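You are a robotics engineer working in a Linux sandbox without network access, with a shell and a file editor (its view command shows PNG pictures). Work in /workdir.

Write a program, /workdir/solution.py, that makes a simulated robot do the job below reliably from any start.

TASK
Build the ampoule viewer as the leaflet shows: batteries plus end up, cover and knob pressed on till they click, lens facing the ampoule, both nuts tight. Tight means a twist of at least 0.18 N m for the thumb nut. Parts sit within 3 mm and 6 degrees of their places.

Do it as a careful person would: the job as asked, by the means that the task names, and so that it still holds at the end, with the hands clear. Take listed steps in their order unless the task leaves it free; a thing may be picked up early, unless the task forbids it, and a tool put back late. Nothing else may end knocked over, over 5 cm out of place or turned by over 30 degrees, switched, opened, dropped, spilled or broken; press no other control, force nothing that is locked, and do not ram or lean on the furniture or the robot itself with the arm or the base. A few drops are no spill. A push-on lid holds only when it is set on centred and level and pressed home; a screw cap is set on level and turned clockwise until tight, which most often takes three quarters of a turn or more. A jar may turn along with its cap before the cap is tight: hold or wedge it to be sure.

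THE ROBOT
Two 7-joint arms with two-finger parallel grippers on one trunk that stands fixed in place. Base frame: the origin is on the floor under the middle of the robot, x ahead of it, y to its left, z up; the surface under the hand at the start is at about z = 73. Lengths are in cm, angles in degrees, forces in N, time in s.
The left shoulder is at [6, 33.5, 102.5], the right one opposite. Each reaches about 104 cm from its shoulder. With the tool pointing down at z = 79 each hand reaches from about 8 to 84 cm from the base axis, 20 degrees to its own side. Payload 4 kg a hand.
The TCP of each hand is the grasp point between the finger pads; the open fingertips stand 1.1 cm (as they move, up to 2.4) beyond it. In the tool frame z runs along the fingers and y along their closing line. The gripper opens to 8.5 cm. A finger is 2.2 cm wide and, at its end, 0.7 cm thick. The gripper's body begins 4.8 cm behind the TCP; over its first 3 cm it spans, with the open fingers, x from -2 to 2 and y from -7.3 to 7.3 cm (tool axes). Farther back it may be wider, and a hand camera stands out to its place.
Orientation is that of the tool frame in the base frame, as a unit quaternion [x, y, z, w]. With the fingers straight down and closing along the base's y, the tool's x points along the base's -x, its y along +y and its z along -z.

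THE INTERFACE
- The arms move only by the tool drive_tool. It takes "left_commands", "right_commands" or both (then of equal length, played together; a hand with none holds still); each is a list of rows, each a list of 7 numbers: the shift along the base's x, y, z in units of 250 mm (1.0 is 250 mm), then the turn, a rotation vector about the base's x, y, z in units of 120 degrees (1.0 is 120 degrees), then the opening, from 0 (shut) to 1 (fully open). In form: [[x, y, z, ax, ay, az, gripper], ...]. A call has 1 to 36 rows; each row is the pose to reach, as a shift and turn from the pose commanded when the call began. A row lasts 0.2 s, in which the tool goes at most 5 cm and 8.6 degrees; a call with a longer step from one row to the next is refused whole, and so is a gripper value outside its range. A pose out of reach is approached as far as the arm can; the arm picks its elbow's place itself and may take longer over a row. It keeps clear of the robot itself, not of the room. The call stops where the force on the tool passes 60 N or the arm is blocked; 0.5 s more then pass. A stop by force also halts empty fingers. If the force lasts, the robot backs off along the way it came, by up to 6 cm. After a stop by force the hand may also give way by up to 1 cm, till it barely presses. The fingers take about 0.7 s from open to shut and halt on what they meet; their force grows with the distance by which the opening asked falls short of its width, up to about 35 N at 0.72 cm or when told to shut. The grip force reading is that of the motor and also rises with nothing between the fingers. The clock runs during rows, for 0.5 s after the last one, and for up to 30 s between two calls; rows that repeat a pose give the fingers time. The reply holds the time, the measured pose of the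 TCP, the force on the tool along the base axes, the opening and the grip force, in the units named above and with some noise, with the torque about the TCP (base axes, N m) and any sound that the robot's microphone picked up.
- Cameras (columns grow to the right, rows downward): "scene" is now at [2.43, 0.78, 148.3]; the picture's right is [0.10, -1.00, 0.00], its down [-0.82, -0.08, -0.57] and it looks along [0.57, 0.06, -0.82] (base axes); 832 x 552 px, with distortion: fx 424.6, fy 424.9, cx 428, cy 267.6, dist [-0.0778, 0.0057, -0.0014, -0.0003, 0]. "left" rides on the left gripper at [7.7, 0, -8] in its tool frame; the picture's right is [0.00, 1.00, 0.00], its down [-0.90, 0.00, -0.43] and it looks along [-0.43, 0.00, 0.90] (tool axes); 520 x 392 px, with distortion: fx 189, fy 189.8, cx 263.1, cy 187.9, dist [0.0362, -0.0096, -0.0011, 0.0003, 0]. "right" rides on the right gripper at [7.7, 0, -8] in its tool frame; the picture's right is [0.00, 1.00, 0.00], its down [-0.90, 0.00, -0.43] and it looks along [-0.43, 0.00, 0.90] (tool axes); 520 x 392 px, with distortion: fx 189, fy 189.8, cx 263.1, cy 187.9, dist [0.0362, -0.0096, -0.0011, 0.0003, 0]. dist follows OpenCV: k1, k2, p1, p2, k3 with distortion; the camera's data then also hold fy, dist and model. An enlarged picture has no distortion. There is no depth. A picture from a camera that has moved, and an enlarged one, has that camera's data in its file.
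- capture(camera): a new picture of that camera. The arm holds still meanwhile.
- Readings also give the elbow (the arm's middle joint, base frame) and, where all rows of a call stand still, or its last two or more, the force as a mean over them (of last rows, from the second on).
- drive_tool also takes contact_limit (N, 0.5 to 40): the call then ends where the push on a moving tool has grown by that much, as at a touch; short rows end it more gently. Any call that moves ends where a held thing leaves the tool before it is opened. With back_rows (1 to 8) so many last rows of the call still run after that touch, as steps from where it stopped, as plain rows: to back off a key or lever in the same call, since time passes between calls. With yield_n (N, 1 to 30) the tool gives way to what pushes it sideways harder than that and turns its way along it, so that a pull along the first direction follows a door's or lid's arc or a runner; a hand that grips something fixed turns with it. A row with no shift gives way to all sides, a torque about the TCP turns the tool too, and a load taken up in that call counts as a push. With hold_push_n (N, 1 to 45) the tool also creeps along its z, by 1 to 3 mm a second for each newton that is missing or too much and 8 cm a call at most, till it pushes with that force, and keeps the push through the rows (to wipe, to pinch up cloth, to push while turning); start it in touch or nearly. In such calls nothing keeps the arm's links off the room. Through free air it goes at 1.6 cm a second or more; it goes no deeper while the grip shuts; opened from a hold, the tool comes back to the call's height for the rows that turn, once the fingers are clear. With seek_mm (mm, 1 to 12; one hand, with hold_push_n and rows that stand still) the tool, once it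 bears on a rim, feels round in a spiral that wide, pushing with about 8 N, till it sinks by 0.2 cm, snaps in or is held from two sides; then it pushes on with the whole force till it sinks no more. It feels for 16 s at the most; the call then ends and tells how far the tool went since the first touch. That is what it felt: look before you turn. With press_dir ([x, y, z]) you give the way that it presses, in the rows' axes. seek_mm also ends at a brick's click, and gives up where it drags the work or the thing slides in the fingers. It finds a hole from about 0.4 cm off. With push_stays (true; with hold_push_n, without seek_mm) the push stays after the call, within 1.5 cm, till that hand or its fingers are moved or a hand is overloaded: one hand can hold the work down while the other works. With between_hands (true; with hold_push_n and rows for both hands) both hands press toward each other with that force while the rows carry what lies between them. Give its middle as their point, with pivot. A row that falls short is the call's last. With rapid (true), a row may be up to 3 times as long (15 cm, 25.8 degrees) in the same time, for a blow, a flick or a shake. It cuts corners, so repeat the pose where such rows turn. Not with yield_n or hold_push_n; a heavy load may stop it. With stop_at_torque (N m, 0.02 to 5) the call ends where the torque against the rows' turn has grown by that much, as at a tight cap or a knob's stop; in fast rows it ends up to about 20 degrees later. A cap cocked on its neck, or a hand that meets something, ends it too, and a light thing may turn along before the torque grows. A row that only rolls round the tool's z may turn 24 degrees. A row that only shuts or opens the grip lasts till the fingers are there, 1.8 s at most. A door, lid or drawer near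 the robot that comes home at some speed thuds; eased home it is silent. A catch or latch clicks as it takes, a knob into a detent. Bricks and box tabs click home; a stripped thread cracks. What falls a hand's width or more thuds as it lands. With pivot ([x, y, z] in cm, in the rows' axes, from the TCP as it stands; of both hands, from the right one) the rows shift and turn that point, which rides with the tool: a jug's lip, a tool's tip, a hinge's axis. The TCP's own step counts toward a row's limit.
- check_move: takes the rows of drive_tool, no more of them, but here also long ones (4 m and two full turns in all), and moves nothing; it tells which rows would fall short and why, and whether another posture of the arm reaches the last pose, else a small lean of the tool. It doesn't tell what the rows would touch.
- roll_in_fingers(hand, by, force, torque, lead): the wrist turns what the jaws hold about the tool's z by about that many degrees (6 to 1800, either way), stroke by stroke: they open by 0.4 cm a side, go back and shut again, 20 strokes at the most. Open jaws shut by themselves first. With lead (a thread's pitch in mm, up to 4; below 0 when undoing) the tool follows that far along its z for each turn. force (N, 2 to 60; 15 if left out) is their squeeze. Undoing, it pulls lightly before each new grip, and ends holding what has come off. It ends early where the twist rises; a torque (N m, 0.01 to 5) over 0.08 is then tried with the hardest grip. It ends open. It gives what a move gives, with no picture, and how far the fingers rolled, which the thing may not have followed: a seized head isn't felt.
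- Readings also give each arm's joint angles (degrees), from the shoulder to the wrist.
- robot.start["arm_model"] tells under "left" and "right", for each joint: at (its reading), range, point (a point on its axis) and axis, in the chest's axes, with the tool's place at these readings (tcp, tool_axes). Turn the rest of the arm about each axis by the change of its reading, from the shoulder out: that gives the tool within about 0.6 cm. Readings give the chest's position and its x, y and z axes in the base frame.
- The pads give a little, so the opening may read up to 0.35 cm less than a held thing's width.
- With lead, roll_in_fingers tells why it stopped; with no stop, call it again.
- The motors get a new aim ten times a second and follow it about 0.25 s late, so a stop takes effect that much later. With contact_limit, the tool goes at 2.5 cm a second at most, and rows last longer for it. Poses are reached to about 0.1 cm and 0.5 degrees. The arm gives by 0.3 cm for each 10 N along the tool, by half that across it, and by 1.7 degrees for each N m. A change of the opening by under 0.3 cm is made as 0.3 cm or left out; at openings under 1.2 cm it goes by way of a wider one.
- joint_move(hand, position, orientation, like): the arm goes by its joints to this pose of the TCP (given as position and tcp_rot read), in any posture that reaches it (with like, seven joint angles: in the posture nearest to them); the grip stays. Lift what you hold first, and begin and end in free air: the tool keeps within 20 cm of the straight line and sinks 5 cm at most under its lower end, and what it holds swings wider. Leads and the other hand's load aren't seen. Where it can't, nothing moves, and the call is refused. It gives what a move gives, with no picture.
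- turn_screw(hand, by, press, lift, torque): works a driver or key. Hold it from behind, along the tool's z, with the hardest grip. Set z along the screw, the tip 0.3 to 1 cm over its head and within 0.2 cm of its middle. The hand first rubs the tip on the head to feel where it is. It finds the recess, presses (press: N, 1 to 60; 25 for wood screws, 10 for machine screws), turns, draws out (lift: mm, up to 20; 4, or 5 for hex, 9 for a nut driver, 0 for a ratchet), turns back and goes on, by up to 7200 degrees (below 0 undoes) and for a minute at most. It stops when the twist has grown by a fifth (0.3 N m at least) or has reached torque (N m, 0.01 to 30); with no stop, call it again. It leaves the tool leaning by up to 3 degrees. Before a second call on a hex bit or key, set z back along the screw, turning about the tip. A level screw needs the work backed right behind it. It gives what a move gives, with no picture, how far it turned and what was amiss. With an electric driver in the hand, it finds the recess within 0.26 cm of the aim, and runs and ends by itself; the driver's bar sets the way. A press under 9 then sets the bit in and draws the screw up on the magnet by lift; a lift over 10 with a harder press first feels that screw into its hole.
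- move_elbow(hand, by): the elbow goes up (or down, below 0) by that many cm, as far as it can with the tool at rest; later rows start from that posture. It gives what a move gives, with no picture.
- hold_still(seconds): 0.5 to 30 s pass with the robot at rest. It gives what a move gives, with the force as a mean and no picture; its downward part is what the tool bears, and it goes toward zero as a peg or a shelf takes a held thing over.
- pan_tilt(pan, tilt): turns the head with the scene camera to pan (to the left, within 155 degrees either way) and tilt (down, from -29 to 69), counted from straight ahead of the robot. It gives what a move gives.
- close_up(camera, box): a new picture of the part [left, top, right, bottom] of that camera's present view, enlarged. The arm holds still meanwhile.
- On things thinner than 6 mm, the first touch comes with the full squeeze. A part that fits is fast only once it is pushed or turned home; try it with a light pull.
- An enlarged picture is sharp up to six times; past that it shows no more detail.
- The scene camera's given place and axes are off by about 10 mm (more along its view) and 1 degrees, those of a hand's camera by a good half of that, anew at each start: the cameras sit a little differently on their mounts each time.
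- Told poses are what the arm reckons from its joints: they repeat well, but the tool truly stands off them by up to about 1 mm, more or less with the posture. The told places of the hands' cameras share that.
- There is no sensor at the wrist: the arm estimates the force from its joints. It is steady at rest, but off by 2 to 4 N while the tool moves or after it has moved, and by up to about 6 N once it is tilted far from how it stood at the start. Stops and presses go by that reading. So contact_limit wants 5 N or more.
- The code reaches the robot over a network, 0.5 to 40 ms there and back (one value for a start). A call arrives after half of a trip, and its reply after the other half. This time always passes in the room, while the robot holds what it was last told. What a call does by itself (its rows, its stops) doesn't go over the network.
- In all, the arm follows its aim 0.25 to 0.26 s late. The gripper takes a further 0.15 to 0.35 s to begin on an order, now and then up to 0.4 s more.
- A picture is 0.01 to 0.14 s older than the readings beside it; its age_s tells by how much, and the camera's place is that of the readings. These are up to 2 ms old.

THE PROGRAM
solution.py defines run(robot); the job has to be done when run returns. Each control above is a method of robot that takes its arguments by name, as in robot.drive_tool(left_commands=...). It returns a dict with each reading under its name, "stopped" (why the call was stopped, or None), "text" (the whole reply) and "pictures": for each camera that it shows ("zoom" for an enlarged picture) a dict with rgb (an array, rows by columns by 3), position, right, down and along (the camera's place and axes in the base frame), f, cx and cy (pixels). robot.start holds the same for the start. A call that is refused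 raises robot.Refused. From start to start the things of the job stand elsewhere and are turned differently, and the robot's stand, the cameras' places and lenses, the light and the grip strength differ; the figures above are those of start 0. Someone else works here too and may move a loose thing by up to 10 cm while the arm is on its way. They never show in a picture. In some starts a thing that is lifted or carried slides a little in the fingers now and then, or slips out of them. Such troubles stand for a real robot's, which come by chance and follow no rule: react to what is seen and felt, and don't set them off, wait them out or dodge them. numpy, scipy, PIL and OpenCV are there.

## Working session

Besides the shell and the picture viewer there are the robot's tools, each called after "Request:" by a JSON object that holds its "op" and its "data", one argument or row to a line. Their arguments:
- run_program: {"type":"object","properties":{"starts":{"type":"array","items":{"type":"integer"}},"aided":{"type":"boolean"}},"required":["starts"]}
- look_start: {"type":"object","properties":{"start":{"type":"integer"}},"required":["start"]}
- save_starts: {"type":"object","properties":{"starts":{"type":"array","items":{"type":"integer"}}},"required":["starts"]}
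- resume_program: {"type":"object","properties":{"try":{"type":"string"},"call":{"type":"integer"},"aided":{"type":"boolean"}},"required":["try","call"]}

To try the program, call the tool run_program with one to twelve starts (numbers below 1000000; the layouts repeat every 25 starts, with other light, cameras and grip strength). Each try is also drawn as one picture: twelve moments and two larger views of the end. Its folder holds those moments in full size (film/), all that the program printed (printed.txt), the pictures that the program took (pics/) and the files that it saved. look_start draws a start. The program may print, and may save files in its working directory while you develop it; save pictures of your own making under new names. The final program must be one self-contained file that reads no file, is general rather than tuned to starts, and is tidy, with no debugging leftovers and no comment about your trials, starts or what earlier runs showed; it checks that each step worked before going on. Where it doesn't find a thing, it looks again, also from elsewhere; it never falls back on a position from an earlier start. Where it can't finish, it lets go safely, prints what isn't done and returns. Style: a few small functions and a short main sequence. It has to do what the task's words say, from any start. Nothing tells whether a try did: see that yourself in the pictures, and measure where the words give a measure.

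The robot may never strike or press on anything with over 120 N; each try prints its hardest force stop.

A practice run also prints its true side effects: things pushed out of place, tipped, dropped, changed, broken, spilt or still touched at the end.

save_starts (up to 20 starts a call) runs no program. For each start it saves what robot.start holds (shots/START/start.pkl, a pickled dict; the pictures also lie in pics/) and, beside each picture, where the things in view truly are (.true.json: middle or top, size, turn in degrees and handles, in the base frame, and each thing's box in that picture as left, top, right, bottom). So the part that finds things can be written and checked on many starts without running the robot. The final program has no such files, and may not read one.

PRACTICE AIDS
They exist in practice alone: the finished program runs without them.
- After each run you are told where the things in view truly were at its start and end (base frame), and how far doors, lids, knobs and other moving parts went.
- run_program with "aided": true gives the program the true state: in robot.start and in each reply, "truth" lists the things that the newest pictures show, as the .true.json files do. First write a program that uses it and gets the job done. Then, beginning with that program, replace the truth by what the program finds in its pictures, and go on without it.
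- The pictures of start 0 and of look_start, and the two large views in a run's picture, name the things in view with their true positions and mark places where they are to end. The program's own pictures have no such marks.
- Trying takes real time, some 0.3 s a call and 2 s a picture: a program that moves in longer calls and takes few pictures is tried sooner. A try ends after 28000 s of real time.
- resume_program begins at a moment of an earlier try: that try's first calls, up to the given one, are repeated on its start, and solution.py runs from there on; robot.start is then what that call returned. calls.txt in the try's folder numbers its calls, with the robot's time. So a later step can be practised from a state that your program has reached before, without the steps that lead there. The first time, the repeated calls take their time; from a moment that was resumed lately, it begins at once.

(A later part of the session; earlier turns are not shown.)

Request:
{"op": "run_program", "data": {
  "starts": [3,4,5,6,7,8,9,10]
}}

```text
start 3: the program ran to its end; ended at 58 s after 28 calls; force stops 0; side effects: none; picture: runs/008_start3/film.png
truly, at the start (base frame, cm): grooved post middle [54.4, 28.2, 79.4], turned -75.0 degrees; grooved post middle [55.9, 22.8, 79.4], turned -75.0 degrees; grooved post middle [57.4, 17.4, 79.4], turned -75.0 degrees; black panel middle [70.4, 7.8, 79.1], turned -86.0 degrees; white panel middle [71.4, -5.4, 79.1], turned -86.0 degrees; lamp bar middle [75.3, 31.6, 73.8], turned 158.0 degrees; battery middle [48.3, 4.5, 75.5], turned -86.0 degrees; battery middle [40.8, 11.0, 75.5], turned -150.0 degrees; spinner cup middle [63.3, -23.7, 74.4], turned 7.0 degrees; lens stalk middle [45.0, 8.2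, 75.0], turned 17.0 degrees; magnifying lens middle [57.5, -11.8, 77.9], turned -150.0 degrees; test ampoule middle [53.8, -36.7, 77.1], turned -95.0 degrees; thumb nut middle [80.7, -18.8, 73.7], turned -18.0 degrees; thumb nut middle [33.3, -34.9, 73.7], turned -179.0 degrees; battery cover middle [40.5, -0.6, 74.4], turned 47.0 degrees; dimmer knob middle [71.6, -13.8, 73.9], turned -102.0 degrees
truly, at the end (base frame, cm): grooved post middle [54.4, 28.2, 79.4], turned -75.0 degrees; grooved post middle [55.9, 22.8, 79.4], turned -75.0 degrees; grooved post middle [57.4, 17.4, 79.4], turned -75.0 degrees; black panel middle [70.4, 7.8, 79.1], turned -86.0 degrees; white panel middle [71.4, -5.4, 79.1], turned -86.0 degrees; lamp bar middle [75.3, 31.6, 73.8], turned 158.0 degrees; battery middle [48.3, 4.5, 75.5], turned -86.0 degrees; battery middle [40.8, 11.0, 75.5], turned -150.0 degrees; spinner cup middle [63.3, -23.7, 74.4], turned 7.0 degrees; lens stalk middle [45.0, 8.2, 75.0], turned 17.0 degrees; magnifying lens middle [57.5, -11.8, 77.9], turned -150.0 degrees; test ampoule middle [53.8, -36.7, 77.1], turned -95.0 degrees; thumb nut middle [80.7, -18.8, 73.7], turned -18.0 degrees; thumb nut middle [33.3, -34.9, 73.7], turned -179.0 degrees; battery cover middle [40.5, -0.6, 74.4], turned 47.0 degrees; dimmer knob middle [71.6, -13.8, 73.9], turned -102.0 degrees

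start 4: the program ran to its end; ended at 57 s after 28 calls; force stops 0; side effects: none; picture: runs/008_start4/film.png
truly, at the start (base frame, cm): grooved post middle [39.3, 34.8, 79.4], turned -69.0 degrees; grooved post middle [41.3, 29.5, 79.4], turned -69.0 degrees; grooved post middle [43.3, 24.3, 79.4], turned -69.0 degrees; black panel middle [71.9, 9.8, 79.1], turned -97.0 degrees; white panel middle [70.4, -3.3, 79.1], turned -97.0 degrees; lamp bar middle [64.1, 30.6, 73.8], turned -90.0 degrees; battery middle [56.5, 20.8, 75.5], turned 165.0 degrees; battery middle [75.5, 31.4, 75.5], turned 1.0 degrees; spinner cup middle [54.5, -34.6, 74.4], turned 63.0 degrees; lens stalk middle [45.9, -36.2, 75.0], turned -1.0 degrees; magnifying lens middle [65.3, -33.8, 76.3], turned 180.0 degrees; test ampoule middle [43.3, -24.5, 77.1], turned -80.0 degrees; thumb nut middle [60.3, -17.3, 73.7], turned 69.0 degrees; thumb nut middle [38.7, -5.1, 73.7], turned -158.0 degrees; battery cover middle [68.1, -15.1, 74.4], turned -107.0 degrees; dimmer knob middle [36.0, 1.5, 73.9], turned 76.0 degrees
truly, at the end (base frame, cm): grooved post middle [39.3, 34.8, 79.4], turned -69.0 degrees; grooved post middle [41.3, 29.5, 79.4], turned -69.0 degrees; grooved post middle [43.3, 24.3, 79.4], turned -69.0 degrees; black panel middle [71.9, 9.8, 79.1], turned -97.0 degrees; white panel middle [70.4, -3.3, 79.1], turned -97.0 degrees; lamp bar middle [64.1, 30.6, 73.8], turned -90.0 degrees; battery middle [56.5, 20.8, 75.5], turned 165.0 degrees; battery middle [75.5, 31.4, 75.5], turned 1.0 degrees; spinner cup middle [54.5, -34.6, 74.4], turned 63.0 degrees; lens stalk middle [45.9, -36.2, 75.0], turned -1.0 degrees; magnifying lens middle [65.3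, -33.8, 76.3], turned 180.0 degrees; test ampoule middle [43.3, -24.5, 77.1], turned -80.0 degrees; thumb nut middle [60.3, -17.3, 73.7], turned 69.0 degrees; thumb nut middle [38.7, -5.1, 73.7], turned -158.0 degrees; battery cover middle [68.1, -15.1, 74.4], turned -107.0 degrees; dimmer knob middle [36.0, 1.5, 73.9], turned 76.0 degrees

start 5: the program ran to its end; ended at 58 s after 28 calls; force stops 0; side effects: none; picture: runs/008_start5/film.png
truly, at the start (base frame, cm): grooved post middle [49.8, 30.2, 79.4], turned -67.0 degrees; grooved post middle [52.0, 25.0, 79.4], turned -67.0 degrees; grooved post middle [54.2, 19.9, 79.4], turned -67.0 degrees; black panel middle [67.3, 4.8, 79.1], turned -91.0 degrees; white panel middle [67.1, -8.4, 79.1], turned -91.0 degrees; lamp bar middle [67.4, 34.7, 73.8], turned 102.0 degrees; battery middle [39.3, 0.3, 75.5], turned -41.0 degrees; battery middle [58.5, 37.1, 75.5], turned -47.0 degrees; spinner cup middle [52.6, -24.6, 74.4], turned -60.0 degrees; lens stalk middle [74.1, -14.1, 75.0], turned 64.0 degrees; magnifying lens middle [44.5, -23.8, 76.3], turned -104.0 degrees; test ampoule middle [37.1, -27.3, 77.1], turned -99.0 degrees; thumb nut middle [72.1, -22.5, 73.7], turned 98.0 degrees; battery cover middle [74.1, -33.6, 74.4], turned -108.0 degrees; dimmer knob middle [75.3, 3.4, 73.9], turned -5.0 degrees; parts holder middle [38.0, -21.4, 74.5], turned -99.0 degrees
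truly, at the end (base frame, cm): grooved post middle [49.8, 30.2, 79.4], turned -67.0 degrees; grooved post middle [52.0, 25.0, 79.4], turned -67.0 degrees; grooved post middle [54.2, 19.9, 79.4], turned -67.0 degrees; black panel middle [67.3, 4.8, 79.1], turned -91.0 degrees; white panel middle [67.1, -8.4, 79.1], turned -91.0 degrees; lamp bar middle [67.4, 34.7, 73.8], turned 102.0 degrees; battery middle [39.3, 0.3, 75.5], turned -41.0 degrees; battery middle [58.5, 37.1, 75.5], turned -47.0 degrees; spinner cup middle [52.6, -24.6, 74.4], turned -60.0 degrees; lens stalk middle [74.1, -14.1, 75.0], turned 64.0 degrees; magnifying lens middle [44.5, -23.8, 76.3], turned -104.0 degrees; test ampoule middle [37.1, -27.3, 77.1], turned -99.0 degrees; thumb nut middle [72.1, -22.5, 73.7], turned 98.0 degrees; thumb nut middle [74.1, -6.4, 73.7], turned -4.0 degrees; battery cover middle [74.1, -33.6, 74.4], turned -108.0 degrees; dimmer knob middle [75.3, 3.4, 73.9], turned -5.0 degrees
truly, parts that move: white order box right front ear turns from 90 (shut) to 0 (open) degrees: -0 at the start, -0 to -0 on the way, -0 at the end

start 6: the program ran to its end; ended at 57 s after 28 calls; force stops 0; side effects: none; picture: runs/008_start6/film.png
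truly, at the start (base frame, cm): grooved post middle [48.5, 26.6, 79.4], turned -82.0 degrees; grooved post middle [49.3, 21.0, 79.4], turned -82.0 degrees; grooved post middle [50.1, 15.5, 79.4], turned -82.0 degrees; black panel middle [67.8, 1.5, 79.1], turned -87.0 degrees; white panel middle [68.5, -11.7, 79.1], turned -87.0 degrees; lamp bar middle [67.1, 22.3, 73.8], turned -69.0 degrees; battery middle [75.2, 3.0, 75.5], turned 176.0 degrees; battery middle [35.0, 13.3, 75.5], turned -87.0 degrees; spinner cup middle [49.5, -29.1, 74.4], turned 124.0 degrees; lens stalk middle [51.4, -36.6, 75.0], turned 16.0 degrees; magnifying lens middle [43.1, -32.6, 76.3], turned -46.0 degrees; test ampoule middle [57.1, -31.9, 77.1], turned -94.0 degrees; thumb nut middle [38.8, -3.5, 73.7], turned 47.0 degrees; thumb nut middle [34.6, -24.0, 73.7], turned 18.0 degrees; battery cover middle [70.6, -23.8, 74.4], turned -179.0 degrees; dimmer knob middle [47.2, -21.4, 73.9], turned -55.0 degrees
truly, at the end (base frame, cm): grooved post middle [48.5, 26.6, 79.4], turned -82.0 degrees; grooved post middle [49.3, 21.0, 79.4], turned -82.0 degrees; grooved post middle [50.1, 15.5, 79.4], turned -82.0 degrees; black panel middle [67.8, 1.5, 79.1], turned -87.0 degrees; white panel middle [68.5, -11.7, 79.1], turned -87.0 degrees; lamp bar middle [67.1, 22.3, 73.8], turned -69.0 degrees; battery middle [75.2, 3.0, 75.5], turned 176.0 degrees; battery middle [35.0, 13.3, 75.5], turned -87.0 degrees; spinner cup middle [49.5, -29.1, 74.4], turned 124.0 degrees; lens stalk middle [51.4, -36.6, 75.0], turned 16.0 degrees; magnifying lens middle [43.1, -32.6, 76.3], turned -46.0 degrees; test ampoule middle [57.1, -31.9, 77.1], turned -94.0 degrees; thumb nut middle [38.8,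 -3.5, 73.7], turned 47.0 degrees; thumb nut middle [34.6, -24.0, 73.7], turned 18.0 degrees; battery cover middle [70.6, -23.8, 74.4], turned -179.0 degrees; dimmer knob middle [47.2, -21.4, 73.9], turned -55.0 degrees

start 7: the program ran to its end; ended at 58 s after 28 calls; force stops 0; side effects: none; picture: runs/008_start7/film.png
truly, at the start (base frame, cm): grooved post middle [44.9, 24.6, 79.4], turned -58.0 degrees; grooved post middle [47.9, 19.9, 79.4], turned -58.0 degrees; grooved post middle [50.9, 15.1, 79.4], turned -58.0 degrees; black panel middle [71.9, -9.4, 79.1], turned -94.0 degrees; white panel middle [71.0, -22.5, 79.1], turned -94.0 degrees; lamp bar middle [80.3, 31.1, 73.8], turned 5.0 degrees; battery middle [74.9, 11.7, 75.5], turned -46.0 degrees; battery middle [40.5, 0.8, 75.5], turned 136.0 degrees; spinner cup middle [67.7, -39.2, 74.4], turned -1.0 degrees; lens stalk middle [47.8, -12.5, 75.0], turned 132.0 degrees; magnifying lens middle [48.9, -37.6, 76.3], turned 109.0 degrees; test ampoule middle [58.1, -38.2, 77.1], turned -87.0 degrees; thumb nut middle [63.7, -21.7, 73.7], turned -83.0 degrees; thumb nut middle [48.5, -22.6, 73.7], turned 79.0 degrees; battery cover middle [77.9, -37.5, 74.4], turned -58.0 degrees; dimmer knob middle [48.1, 1.0, 73.9], turned -29.0 degrees
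truly, at the end (base frame, cm): grooved post middle [44.9, 24.6, 79.4], turned -58.0 degrees; grooved post middle [47.9, 19.9, 79.4], turned -58.0 degrees; grooved post middle [50.9, 15.1, 79.4], turned -58.0 degrees; black panel middle [71.9, -9.4, 79.1], turned -94.0 degrees; white panel middle [71.0, -22.5, 79.1], turned -94.0 degrees; lamp bar middle [80.3, 31.1, 73.8], turned 5.0 degrees; battery middle [74.9, 11.7, 75.5], turned -46.0 degrees; battery middle [40.5, 0.8, 75.5], turned 136.0 degrees; spinner cup middle [67.7, -39.2, 74.4], turned -1.0 degrees; lens stalk middle [47.8, -12.5, 75.0], turned 132.0 degrees; magnifying lens middle [48.9, -37.6, 76.3], turned 109.0 degrees; test ampoule middle [58.1, -38.2, 77.1], turned -87.0 degrees; thumb nut middle [63.7, -21.7, 73.7], turned -83.0 degrees; thumb nut middle [48.5, -22.6, 73.7], turned 79.0 degrees; battery cover middle [77.9, -37.5, 74.4], turned -58.0 degrees; dimmer knob middle [48.1, 1.0, 73.9], turned -29.0 degrees

start 8: the program ran to its end; ended at 57 s after 28 calls; force stops 0; side effects: none; picture: runs/008_start8/film.png
truly, at the start (base frame, cm): grooved post middle [42.2, 40.4, 79.4], turned -72.0 degrees; grooved post middle [43.9, 35.1, 79.4], turned -72.0 degrees; grooved post middle [45.6, 29.7, 79.4], turned -72.0 degrees; black panel middle [65.9, 13.2, 79.1], turned -90.0 degrees; white panel middle [65.8, 0.0, 79.1], turned -90.0 degrees; lamp bar middle [55.5, 36.2, 73.8], turned -78.0 degrees; battery middle [72.3, 7.0, 75.5], turned 166.0 degrees; battery middle [75.8, 27.9, 75.5], turned 66.0 degrees; spinner cup middle [74.2, -3.0, 74.4], turned -101.0 degrees; lens stalk middle [71.3, -10.4, 75.0], turned 107.0 degrees; magnifying lens middle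 [44.6, 8.0, 76.3], turned 151.0 degrees; test ampoule middle [53.0, -25.0, 77.1], turned -88.0 degrees; thumb nut middle [62.8, -14.3, 73.7], turned 147.0 degrees; thumb nut middle [61.3, -30.9, 73.7], turned -9.0 degrees; battery cover middle [38.2, -14.4, 74.4], turned 26.0 degrees; dimmer knob middle [76.2, -16.0, 73.9], turned 60.0 degrees
truly, at the end (base frame, cm): grooved post middle [42.2, 40.4, 79.4], turned -72.0 degrees; grooved post middle [43.9, 35.1, 79.4], turned -72.0 degrees; grooved post middle [45.6, 29.7, 79.4], turned -72.0 degrees; black panel middle [65.9, 13.2, 79.1], turned -90.0 degrees; white panel middle [65.8, 0.0, 79.1], turned -90.0 degrees; lamp bar middle [55.5, 36.2, 73.8], turned -78.0 degrees; battery middle [72.3, 7.0, 75.5], turned 166.0 degrees; battery middle [75.8, 27.9, 75.5], turned 66.0 degrees; spinner cup middle [74.2, -3.0, 74.4], turned -101.0 degrees; lens stalk middle [71.3, -10.4, 75.0], turned 107.0 degrees; magnifying lens middle [44.6, 8.0, 76.3], turned 151.0 degrees; test ampoule middle [53.0, -25.0, 77.1], turned -88.0 degrees; thumb nut middle [62.8, -14.3, 73.7], turned 147.0 degrees; thumb nut middle [61.3, -30.9, 73.7], turned -9.0 degrees; battery cover middle [38.2, -14.4, 74.4], turned 26.0 degrees; dimmer knob middle [76.2, -16.0, 73.9], turned 60.0 degrees

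start 9: the program crashed; ended at 42 s after 22 calls; force stops 0; side effects: none; picture: runs/008_start9/film.png
truly, at the start (base frame, cm): grooved post middle [40.9, 29.0, 79.4], turned -101.0 degrees; grooved post middle [39.8, 23.5, 79.4], turned -101.0 degrees; grooved post middle [38.8, 18.0, 79.4], turned -101.0 degrees; black panel middle [67.2, 21.1, 79.1], turned -92.0 degrees; white panel middle [66.6, 7.9, 79.1], turned -92.0 degrees; lamp bar middle [67.3, 41.4, 73.8], turned -80.0 degrees; battery middle [47.6, 43.3, 75.5], turned -105.0 degrees; battery middle [44.5, 48.9, 75.5], turned 44.0 degrees; spinner cup middle [62.5, -11.3, 74.4], turned -81.0 degrees; lens stalk middle [46.1, -0.3, 75.0], turned -94.0 degrees; magnifying lens middle [62.9, -3.0, 76.3], turned -36.0 degrees; test ampoule middle [48.0, -21.2, 77.1], turned -108.0 degrees; thumb nut middle [36.6, -5.2, 73.7], turned -54.0 degrees; thumb nut middle [69.1, -2.7, 73.7], turned -47.0 degrees; battery cover middle [65.9, -20.2, 74.4], turned -7.0 degrees; dimmer knob middle [70.3, -13.9, 73.9], turned -162.0 degrees
truly, at the end (base frame, cm): grooved post middle [40.9, 29.0, 79.4], turned -101.0 degrees; grooved post middle [39.8, 23.5, 79.4], turned -101.0 degrees; grooved post middle [38.8, 18.0, 79.4], turned -101.0 degrees; black panel middle [67.2, 21.1, 79.1], turned -92.0 degrees; white panel middle [66.6, 7.9, 79.1], turned -92.0 degrees; lamp bar middle [67.3, 41.4, 73.8], turned -80.0 degrees; battery middle [47.6, 43.3, 75.5], turned -105.0 degrees; battery middle [44.5, 48.9, 75.5], turned 44.0 degrees; spinner cup middle [62.5, -11.3, 74.4], turned -81.0 degrees; lens stalk middle [46.1, -0.3, 75.0], turned -94.0 degrees; magnifying lens middle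 [62.9, -3.0, 76.3], turned -36.0 degrees; test ampoule middle [48.0, -21.2, 77.1], turned -108.0 degrees; thumb nut middle [36.6, -5.2, 73.7], turned -54.0 degrees; thumb nut middle [69.1, -2.7, 73.7], turned -47.0 degrees; battery cover middle [65.9, -20.2, 74.4], turned -7.0 degrees; dimmer knob middle [70.3, -13.9, 73.9], turned -162.0 degrees
Traceback (most recent call last):
  File "solution.py", line 567, in run
    _run(_Spy(robot))
    ~~~~^^^^^^^^^^^^^
  File "solution.py", line 533, in run
    a.travel(a.leaned(T))
    ~~~~~~~~^^^^^^^^^^^^^
  File "solution.py", line 507, in travel
    self.go(self.above(self.pose), self.above(T), T)
    ~~~~~~~^^^^^^^^^^^^^^^^^^^^^^^^^^^^^^^^^^^^^^^^^
  File "solution.py", line 498, in go
    raise Trouble(f'the {self.name} arm was held up on its way')
<run_path>.Trouble: the left arm was held up on its way

start 10: the program ran to its end; ended at 57 s after 28 calls; force stops 0; side effects: none; picture: runs/008_start10/film.png
truly, at the start (base frame, cm): grooved post middle [54.4, 34.2, 79.4], turned -114.0 degrees; grooved post middle [52.1, 29.1, 79.4], turned -114.0 degrees; grooved post middle [49.8, 23.9, 79.4], turned -114.0 degrees; black panel middle [68.9, 14.0, 79.1], turned -78.0 degrees; white panel middle [71.6, 1.1, 79.1], turned -78.0 degrees; lamp bar middle [74.0, 32.0, 73.8], turned 25.0 degrees; battery middle [36.8, 32.6, 75.5], turned -103.0 degrees; battery middle [33.6, 12.1, 75.5], turned -56.0 degrees; spinner cup middle [30.6, -15.8, 74.4], turned -10.0 degrees; lens stalk middle [73.6, -28.3, 75.0], turned 104.0 degrees; magnifying lens middle [55.5, -35.9, 76.3], turned 27.0 degrees; test ampoule middle [48.9, -27.8, 77.1], turned -91.0 degrees; thumb nut middle [42.6, 1.6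, 73.7], turned 154.0 degrees; thumb nut middle [37.6, -31.7, 73.7], turned -121.0 degrees; battery cover middle [61.2, -17.2, 74.4], turned 50.0 degrees; dimmer knob middle [34.2, -8.1, 73.9], turned 98.0 degrees
truly, at the end (base frame, cm): grooved post middle [54.4, 34.2, 79.4], turned -114.0 degrees; grooved post middle [52.1, 29.1, 79.4], turned -114.0 degrees; grooved post middle [49.8, 23.9, 79.4], turned -114.0 degrees; black panel middle [68.9, 14.0, 79.1], turned -78.0 degrees; white panel middle [71.6, 1.1, 79.1], turned -78.0 degrees; lamp bar middle [74.0, 32.0, 73.8], turned 25.0 degrees; battery middle [36.8, 32.6, 75.5], turned -103.0 degrees; battery middle [33.6, 12.1, 75.5], turned -56.0 degrees; spinner cup middle [30.6, -15.8, 74.4], turned -10.0 degrees; lens stalk middle [73.6, -28.3, 75.0], turned 104.0 degrees; magnifying lens middle [55.5, -35.9, 76.3], turned 27.0 degrees; test ampoule middle [48.9, -27.8, 77.1], turned -91.0 degrees; thumb nut middle [42.6, 1.6, 73.7], turned 154.0 degrees; thumb nut middle [37.6, -31.7, 73.7], turned -121.0 degrees; battery cover middle [61.2, -17.2, 74.4], turned 50.0 degrees; dimmer knob middle [34.2, -8.1, 73.9], turned 98.0 degrees
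```

```bash
cd /workdir; tail -qn1 runs/008*/log.txt; grep -h "^\[9\]" runs/008*/log.txt
```

```text
[28] real time 68.674 cpu 1.465
[28] real time 68.304 cpu 1.287
[28] real time 67.271 cpu 1.3
[28] real time 67.097 cpu 1.295
[28] real time 67.142 cpu 1.253
[28] real time 70.598 cpu 1.383
[28] real time 68.872 cpu 1.512
[22] real time 50.916 cpu 1.248
[9] [56.333  2.667 74.6  ]
[9] [62.  -2.  74.6]
[9] [57.5  2.  74.6]
[9] [55.4  1.6 74.6]
[9] [54.25 -1.25 74.6 ]
[9] [60.25 -4.5  74.6 ]
[9] [56.   7.5 74.6]
[9] [56.  13.  74.6]
```

```bash
cd /workdir && ls && cat src/a_geom.py src/b_parts.py
```

```text
all_src.py
basefit.pkl
build.py
dev.py
explib.py
fix4.pkl
g.py
hook.py
m1.png
m2.png
mont.py
pics
runs
shots
solution.py
src
start0
t1.py
t1g.py
t2.py
t3.py
tab.py
x_collect.py
from collections import namedtuple

import cv2
import numpy as np
from scipy import ndimage
from scipy.spatial.transform import Rotation


# ---------------------------------------------------------------- frames (4 x 4, cm, degrees)

def frame(x=0.0, y=0.0, z=0.0, yaw=0.0, pitch=0.0, roll=0.0):
    T = np.eye(4)
    T[:3, :3] = Rotation.from_euler('ZYX', [yaw, pitch, roll], degrees=True).as_matrix()
    T[:3, 3] = x, y, z
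    return T


def nudge(step):
    """The frame of a shift and a rotation vector (radians)."""
    T = frame(*step[:3])
    T[:3, :3] = Rotation.from_rotvec(step[3:]).as_matrix()
    return T


def step_of(T):
    return np.r_[T[:3, 3], Rotation.from_matrix(T[:3, :3]).as_rotvec()]


def inv(T):
    return np.linalg.inv(T)


def apply(T, points):
    return np.asarray(points) @ T[:3, :3].T + T[:3, 3]


def norm(v):
    return np.linalg.norm(v, axis=-1)


def yaw_of(T):
    return np.degrees(np.arctan2(-T[0, 1], T[1, 1]))


def tilt_of(T):
    return np.degrees(np.arccos(np.clip(T[2, 2], -1, 1)))


# ---------------------------------------------------------------- shapes

Piece = namedtuple('Piece', 'round at half colour solid drawn')


def box(size_x, size_y, low, high, colour=None, x=0.0, y=0.0, drawn=True):
    half = np.array([size_x, size_y, high - low]) / 2
    return Piece(False, frame(x, y, (low + high) / 2), half, colour, high > low, drawn)


def rod(diameter, low, high, colour=None, x=0.0, y=0.0, drawn=True):
    return box(diameter, diameter, low, high, colour, x, y, drawn)._replace(round=True)


def hole(diameter, z, x=0.0, y=0.0):
    return rod(diameter, z, z, x=x, y=y)


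def placed(shape, T):
    return [piece._replace(at=T @ piece.at) for piece in shape]


def spread(half, gap):
    count = max(1, round(2 * half / gap))
    return (np.arange(count) + 0.5) / count * 2 * half - half


def piece_edges(piece, eye, gap):
    """Points and directions of the edges that face an eye, all in the piece's own frame."""
    half, axes, lines = piece.half, np.eye(3), []
    if piece.round:
        angle = spread(np.pi, min(gap / half[0], 0.5))
        out = np.c_[np.cos(angle), np.sin(angle), 0 * angle]
        for end in (1, -1) if piece.solid else (1,):
            seen = (end * eye[2] > half[2]) | (piece.solid & (out @ eye > half[0]))
            lines.append(((out * half[0] + end * half[2] * axes[2])[seen], np.cross(axes[2], out)[seen]))
        if piece.solid and norm(eye[:2]) > half[0]:
            along = spread(half[2], gap)[:, None] * axes[2]
            for side in (1, -1):
                a = np.arctan2(eye[1], eye[0]) + side * np.arccos(half[0] / norm(eye[:2]))
                lines.append((along + half[0] * np.array([np.cos(a), np.sin(a), 0]), 0 * along + axes[2]))
    else:
        for k, i, j in ((0, 1, 2), (1, 0, 2), (2, 0, 1))[:3 if piece.solid else 2]:
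            along = spread(half[k], gap)[:, None] * axes[k]
            for a, b in ((1, 1), (-1, 1), (1, -1), (-1, -1))[:4 if piece.solid else 2]:
                if b * eye[j] > half[j] or (piece.solid and a * eye[i] > half[i]):
                    lines.append((along + a * half[i] * axes[i] + b * half[j] * axes[j], 0 * along + axes[k]))
    lines.append((np.zeros((0, 3)),) * 2)
    return np.vstack([line[0] for line in lines]), np.vstack([line[1] for line in lines])


def entry(piece, eye, points, slack=0.0):
    """Where the rays from an eye (0) to points (1) enter a solid piece; infinite where they miss."""
    back = inv(piece.at)
    start = apply(back, eye)
    ray = apply(back, points) - start + 1e-9
    half = np.maximum(piece.half + slack, 1e-3)
    ends = (np.array([-half, half]) - start)[:, None] / ray
    near, far = ends.min(0).max(1), ends.max(0).min(1)
    if piece.round:
        square = (ray[:, :2] ** 2).sum(1)
        middle = -ray[:, :2] @ start[:2] / square
        rest = middle ** 2 - (start[:2] @ start[:2] - half[0] ** 2) / square
        chord = np.sign(rest) * np.sqrt(np.abs(rest))
        near, far = np.maximum(near, middle - chord), np.minimum(far, middle + chord)
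    return np.where((near < far) & (near > 0), near, np.inf)


def hidden(solids, eye, points, slack):
    mask = np.zeros(len(points), bool)
    for piece in solids:
        if piece.solid:
            mask |= entry(piece, eye, points, slack) < 1
    return mask


def outline(shape, eye, gap, others=()):
    """Points and directions of the edges of a placed shape that an eye sees past the other solids."""
    points, ways = [], []
    for piece in shape:
        if piece.drawn:
            p, d = piece_edges(piece, apply(inv(piece.at), eye), gap)
            points.append(apply(piece.at, p))
            ways.append(d @ piece.at[:3, :3].T)
    points, ways = np.vstack(points), np.vstack(ways)
    seen = ~hidden(shape, eye, points, -0.02) & ~hidden(others, eye, points, 0.04)
    return points[seen], ways[seen]


def distance(piece, points):
    """From points to a piece, negative inside it."""
    p = np.abs(apply(inv(piece.at), points))
    q = np.stack([norm(p[..., :2]), p[..., 2]], -1) - piece.half[1:] if piece.round else p - piece.half
    return norm(np.maximum(q, 0)) + np.minimum(q.max(-1), 0)


def corners(shape, margin=0.0):
    signs = np.array(list(np.ndindex(2, 2, 2))) * 2 - 1
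    return np.vstack([apply(piece.at, signs * (piece.half + margin)) for piece in shape])


# ---------------------------------------------------------------- the things of the job

TABLE = 73.0
PLATE = TABLE + 1.6
PITCH = 11.0        # from rod to rod
ROD_TOP = 13.4      # above the plate

# The base's frame: on the plate at the middle rod, x away from the battery box, y along the rods.
BASE = [box(15, 27, -1.6, 0, 'plate', x=-4.5),
        *[box(2.12, 2.52, 0, 0, y=k * PITCH) for k in (-1, 0, 1)],
        *[rod(0.6, -0.3, ROD_TOP - 0.2 - (k == 0) * 1.1, y=k * PITCH) for k in (-1, 0, 1)],
        rod(0.5, 0, 0.6, x=-5.2),
        rod(2.16, 0, 1.15, x=-9.8), hole(1.27, 1.15, x=-9.8),
        rod(1.2, 0, 0.2, x=-9, y=-9.5), rod(0.6, 0.2, 1.3, x=-9, y=-9.5),
        box(4.2, 7.2, 0, 2.8, 'black', x=-9, y=8.8), box(3.44, 6.42, 2.8, 3.6, 'black', x=-9, y=8.8),
        hole(2.76, 3.6, x=-9, y=7.3), hole(2.76, 3.6, x=-9, y=10.3)]


def turned(piece, **angles):
    return piece._replace(at=piece.at @ frame(**angles))


POST = [box(2.38, 1.98, 0, 11.2), box(2.36, 1.96, 11.19, 11.2, 'steel', drawn=False), rod(0.72, 11.2, 11.21, 'black'),
        *[box(0.5, 0.46, 11.2, 11.2, x=0.95 * side) for side in (1, -1)],
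        *[turned(box(11.2, 0.46, 5.6, 5.6, x=1.19 * side), pitch=90 * side) for side in (1, -1)]]
BAR = [box(26, 5, 0, 1.6, 'teal'), *[hole(0.7, 1.6, x=k * PITCH, y=0.7) for k in (-1, 0, 1)]]
BATTERY = [rod(2.58, 0, 3.45, 'blue'), rod(2.58, 3.45, 4.8), rod(2.4, 4.8, 4.85, 'steel', drawn=False), hole(0.66, 5.0)]
LENS = [turned(rod(4.95, 3.52, 4.52, 'black'), roll=90), rod(2.0, 0, 1.4, 'black'),
        turned(rod(4.6, 3.51, 4.53, drawn=False), roll=90),
        *[turned(hole(4.2, 4.02, y=0.51 * side), roll=-90 * side) for side in (1, -1)]]
AMPOULE = [rod(1.6, 0, 2.4, 'amber'), rod(1.6, 2.4, 3.5), rod(1.6, 3.5, 3.9, 'amber'),
           rod(0.9, 3.9, 5.7, 'amber', drawn=False), rod(0.6, 6.2, 7.3, 'amber')]
VIAL = [rod(3.0, 0.3, 3.6), rod(2.2, 5.3, 5.7, 'cap')]

# shape; how many there are; the angle after which it looks the same again (0: round); heights at which it may stand
Kind = namedtuple('Kind', 'shape count period levels')
LOOSE = (TABLE, PLATE)
KINDS = {
    'base': Kind(BASE, 1, 360, (PLATE,)),
    'post': Kind(POST, 3, 180, (TABLE + 0.8,)),
    'black panel': Kind([box(9.45, 0.3, 0, 10.7, 'black')], 1, 180, (TABLE + 0.8,)),
    'white panel': Kind([box(9.45, 0.3, 0, 10.7, 'white')], 1, 180, (TABLE + 0.8,)),
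    'battery': Kind(BATTERY, 2, 0, LOOSE),
    'cover': Kind([box(7.18, 4.18, 0, 2.75, 'black')], 1, 180, LOOSE),
    'knob': Kind([rod(2.16, 0, 1.75, 'red')], 1, 0, LOOSE),
    'cup': Kind([rod(3.18, 0, 2.8, 'yellow'), hole(1.95, 2.8)], 1, 0, LOOSE),
    'stalk': Kind([rod(1.2, 0, 3.9), rod(1.0, 3.99, 4.0, 'steel')], 1, 0, LOOSE),
    'ampoule': Kind(AMPOULE, 1, 0, (TABLE + 0.4,)),
    'lens': Kind(LENS, 1, 180, LOOSE),
    'bar': Kind(BAR, 1, 360, (TABLE,)),
    'nut': Kind([rod(2.52, 0.3, 1.5, 'yellow'), hole(0.64, 1.5)], 2, 0, LOOSE),
    'block': Kind([box(16, 4.44, 0, 2, 'wood'), hole(1.3, 2), rod(1.1, 2, 2.9, x=-6)], 1, 360, (TABLE,)),
    'vial': Kind(VIAL, 20, 0, (TABLE,)),
}
```

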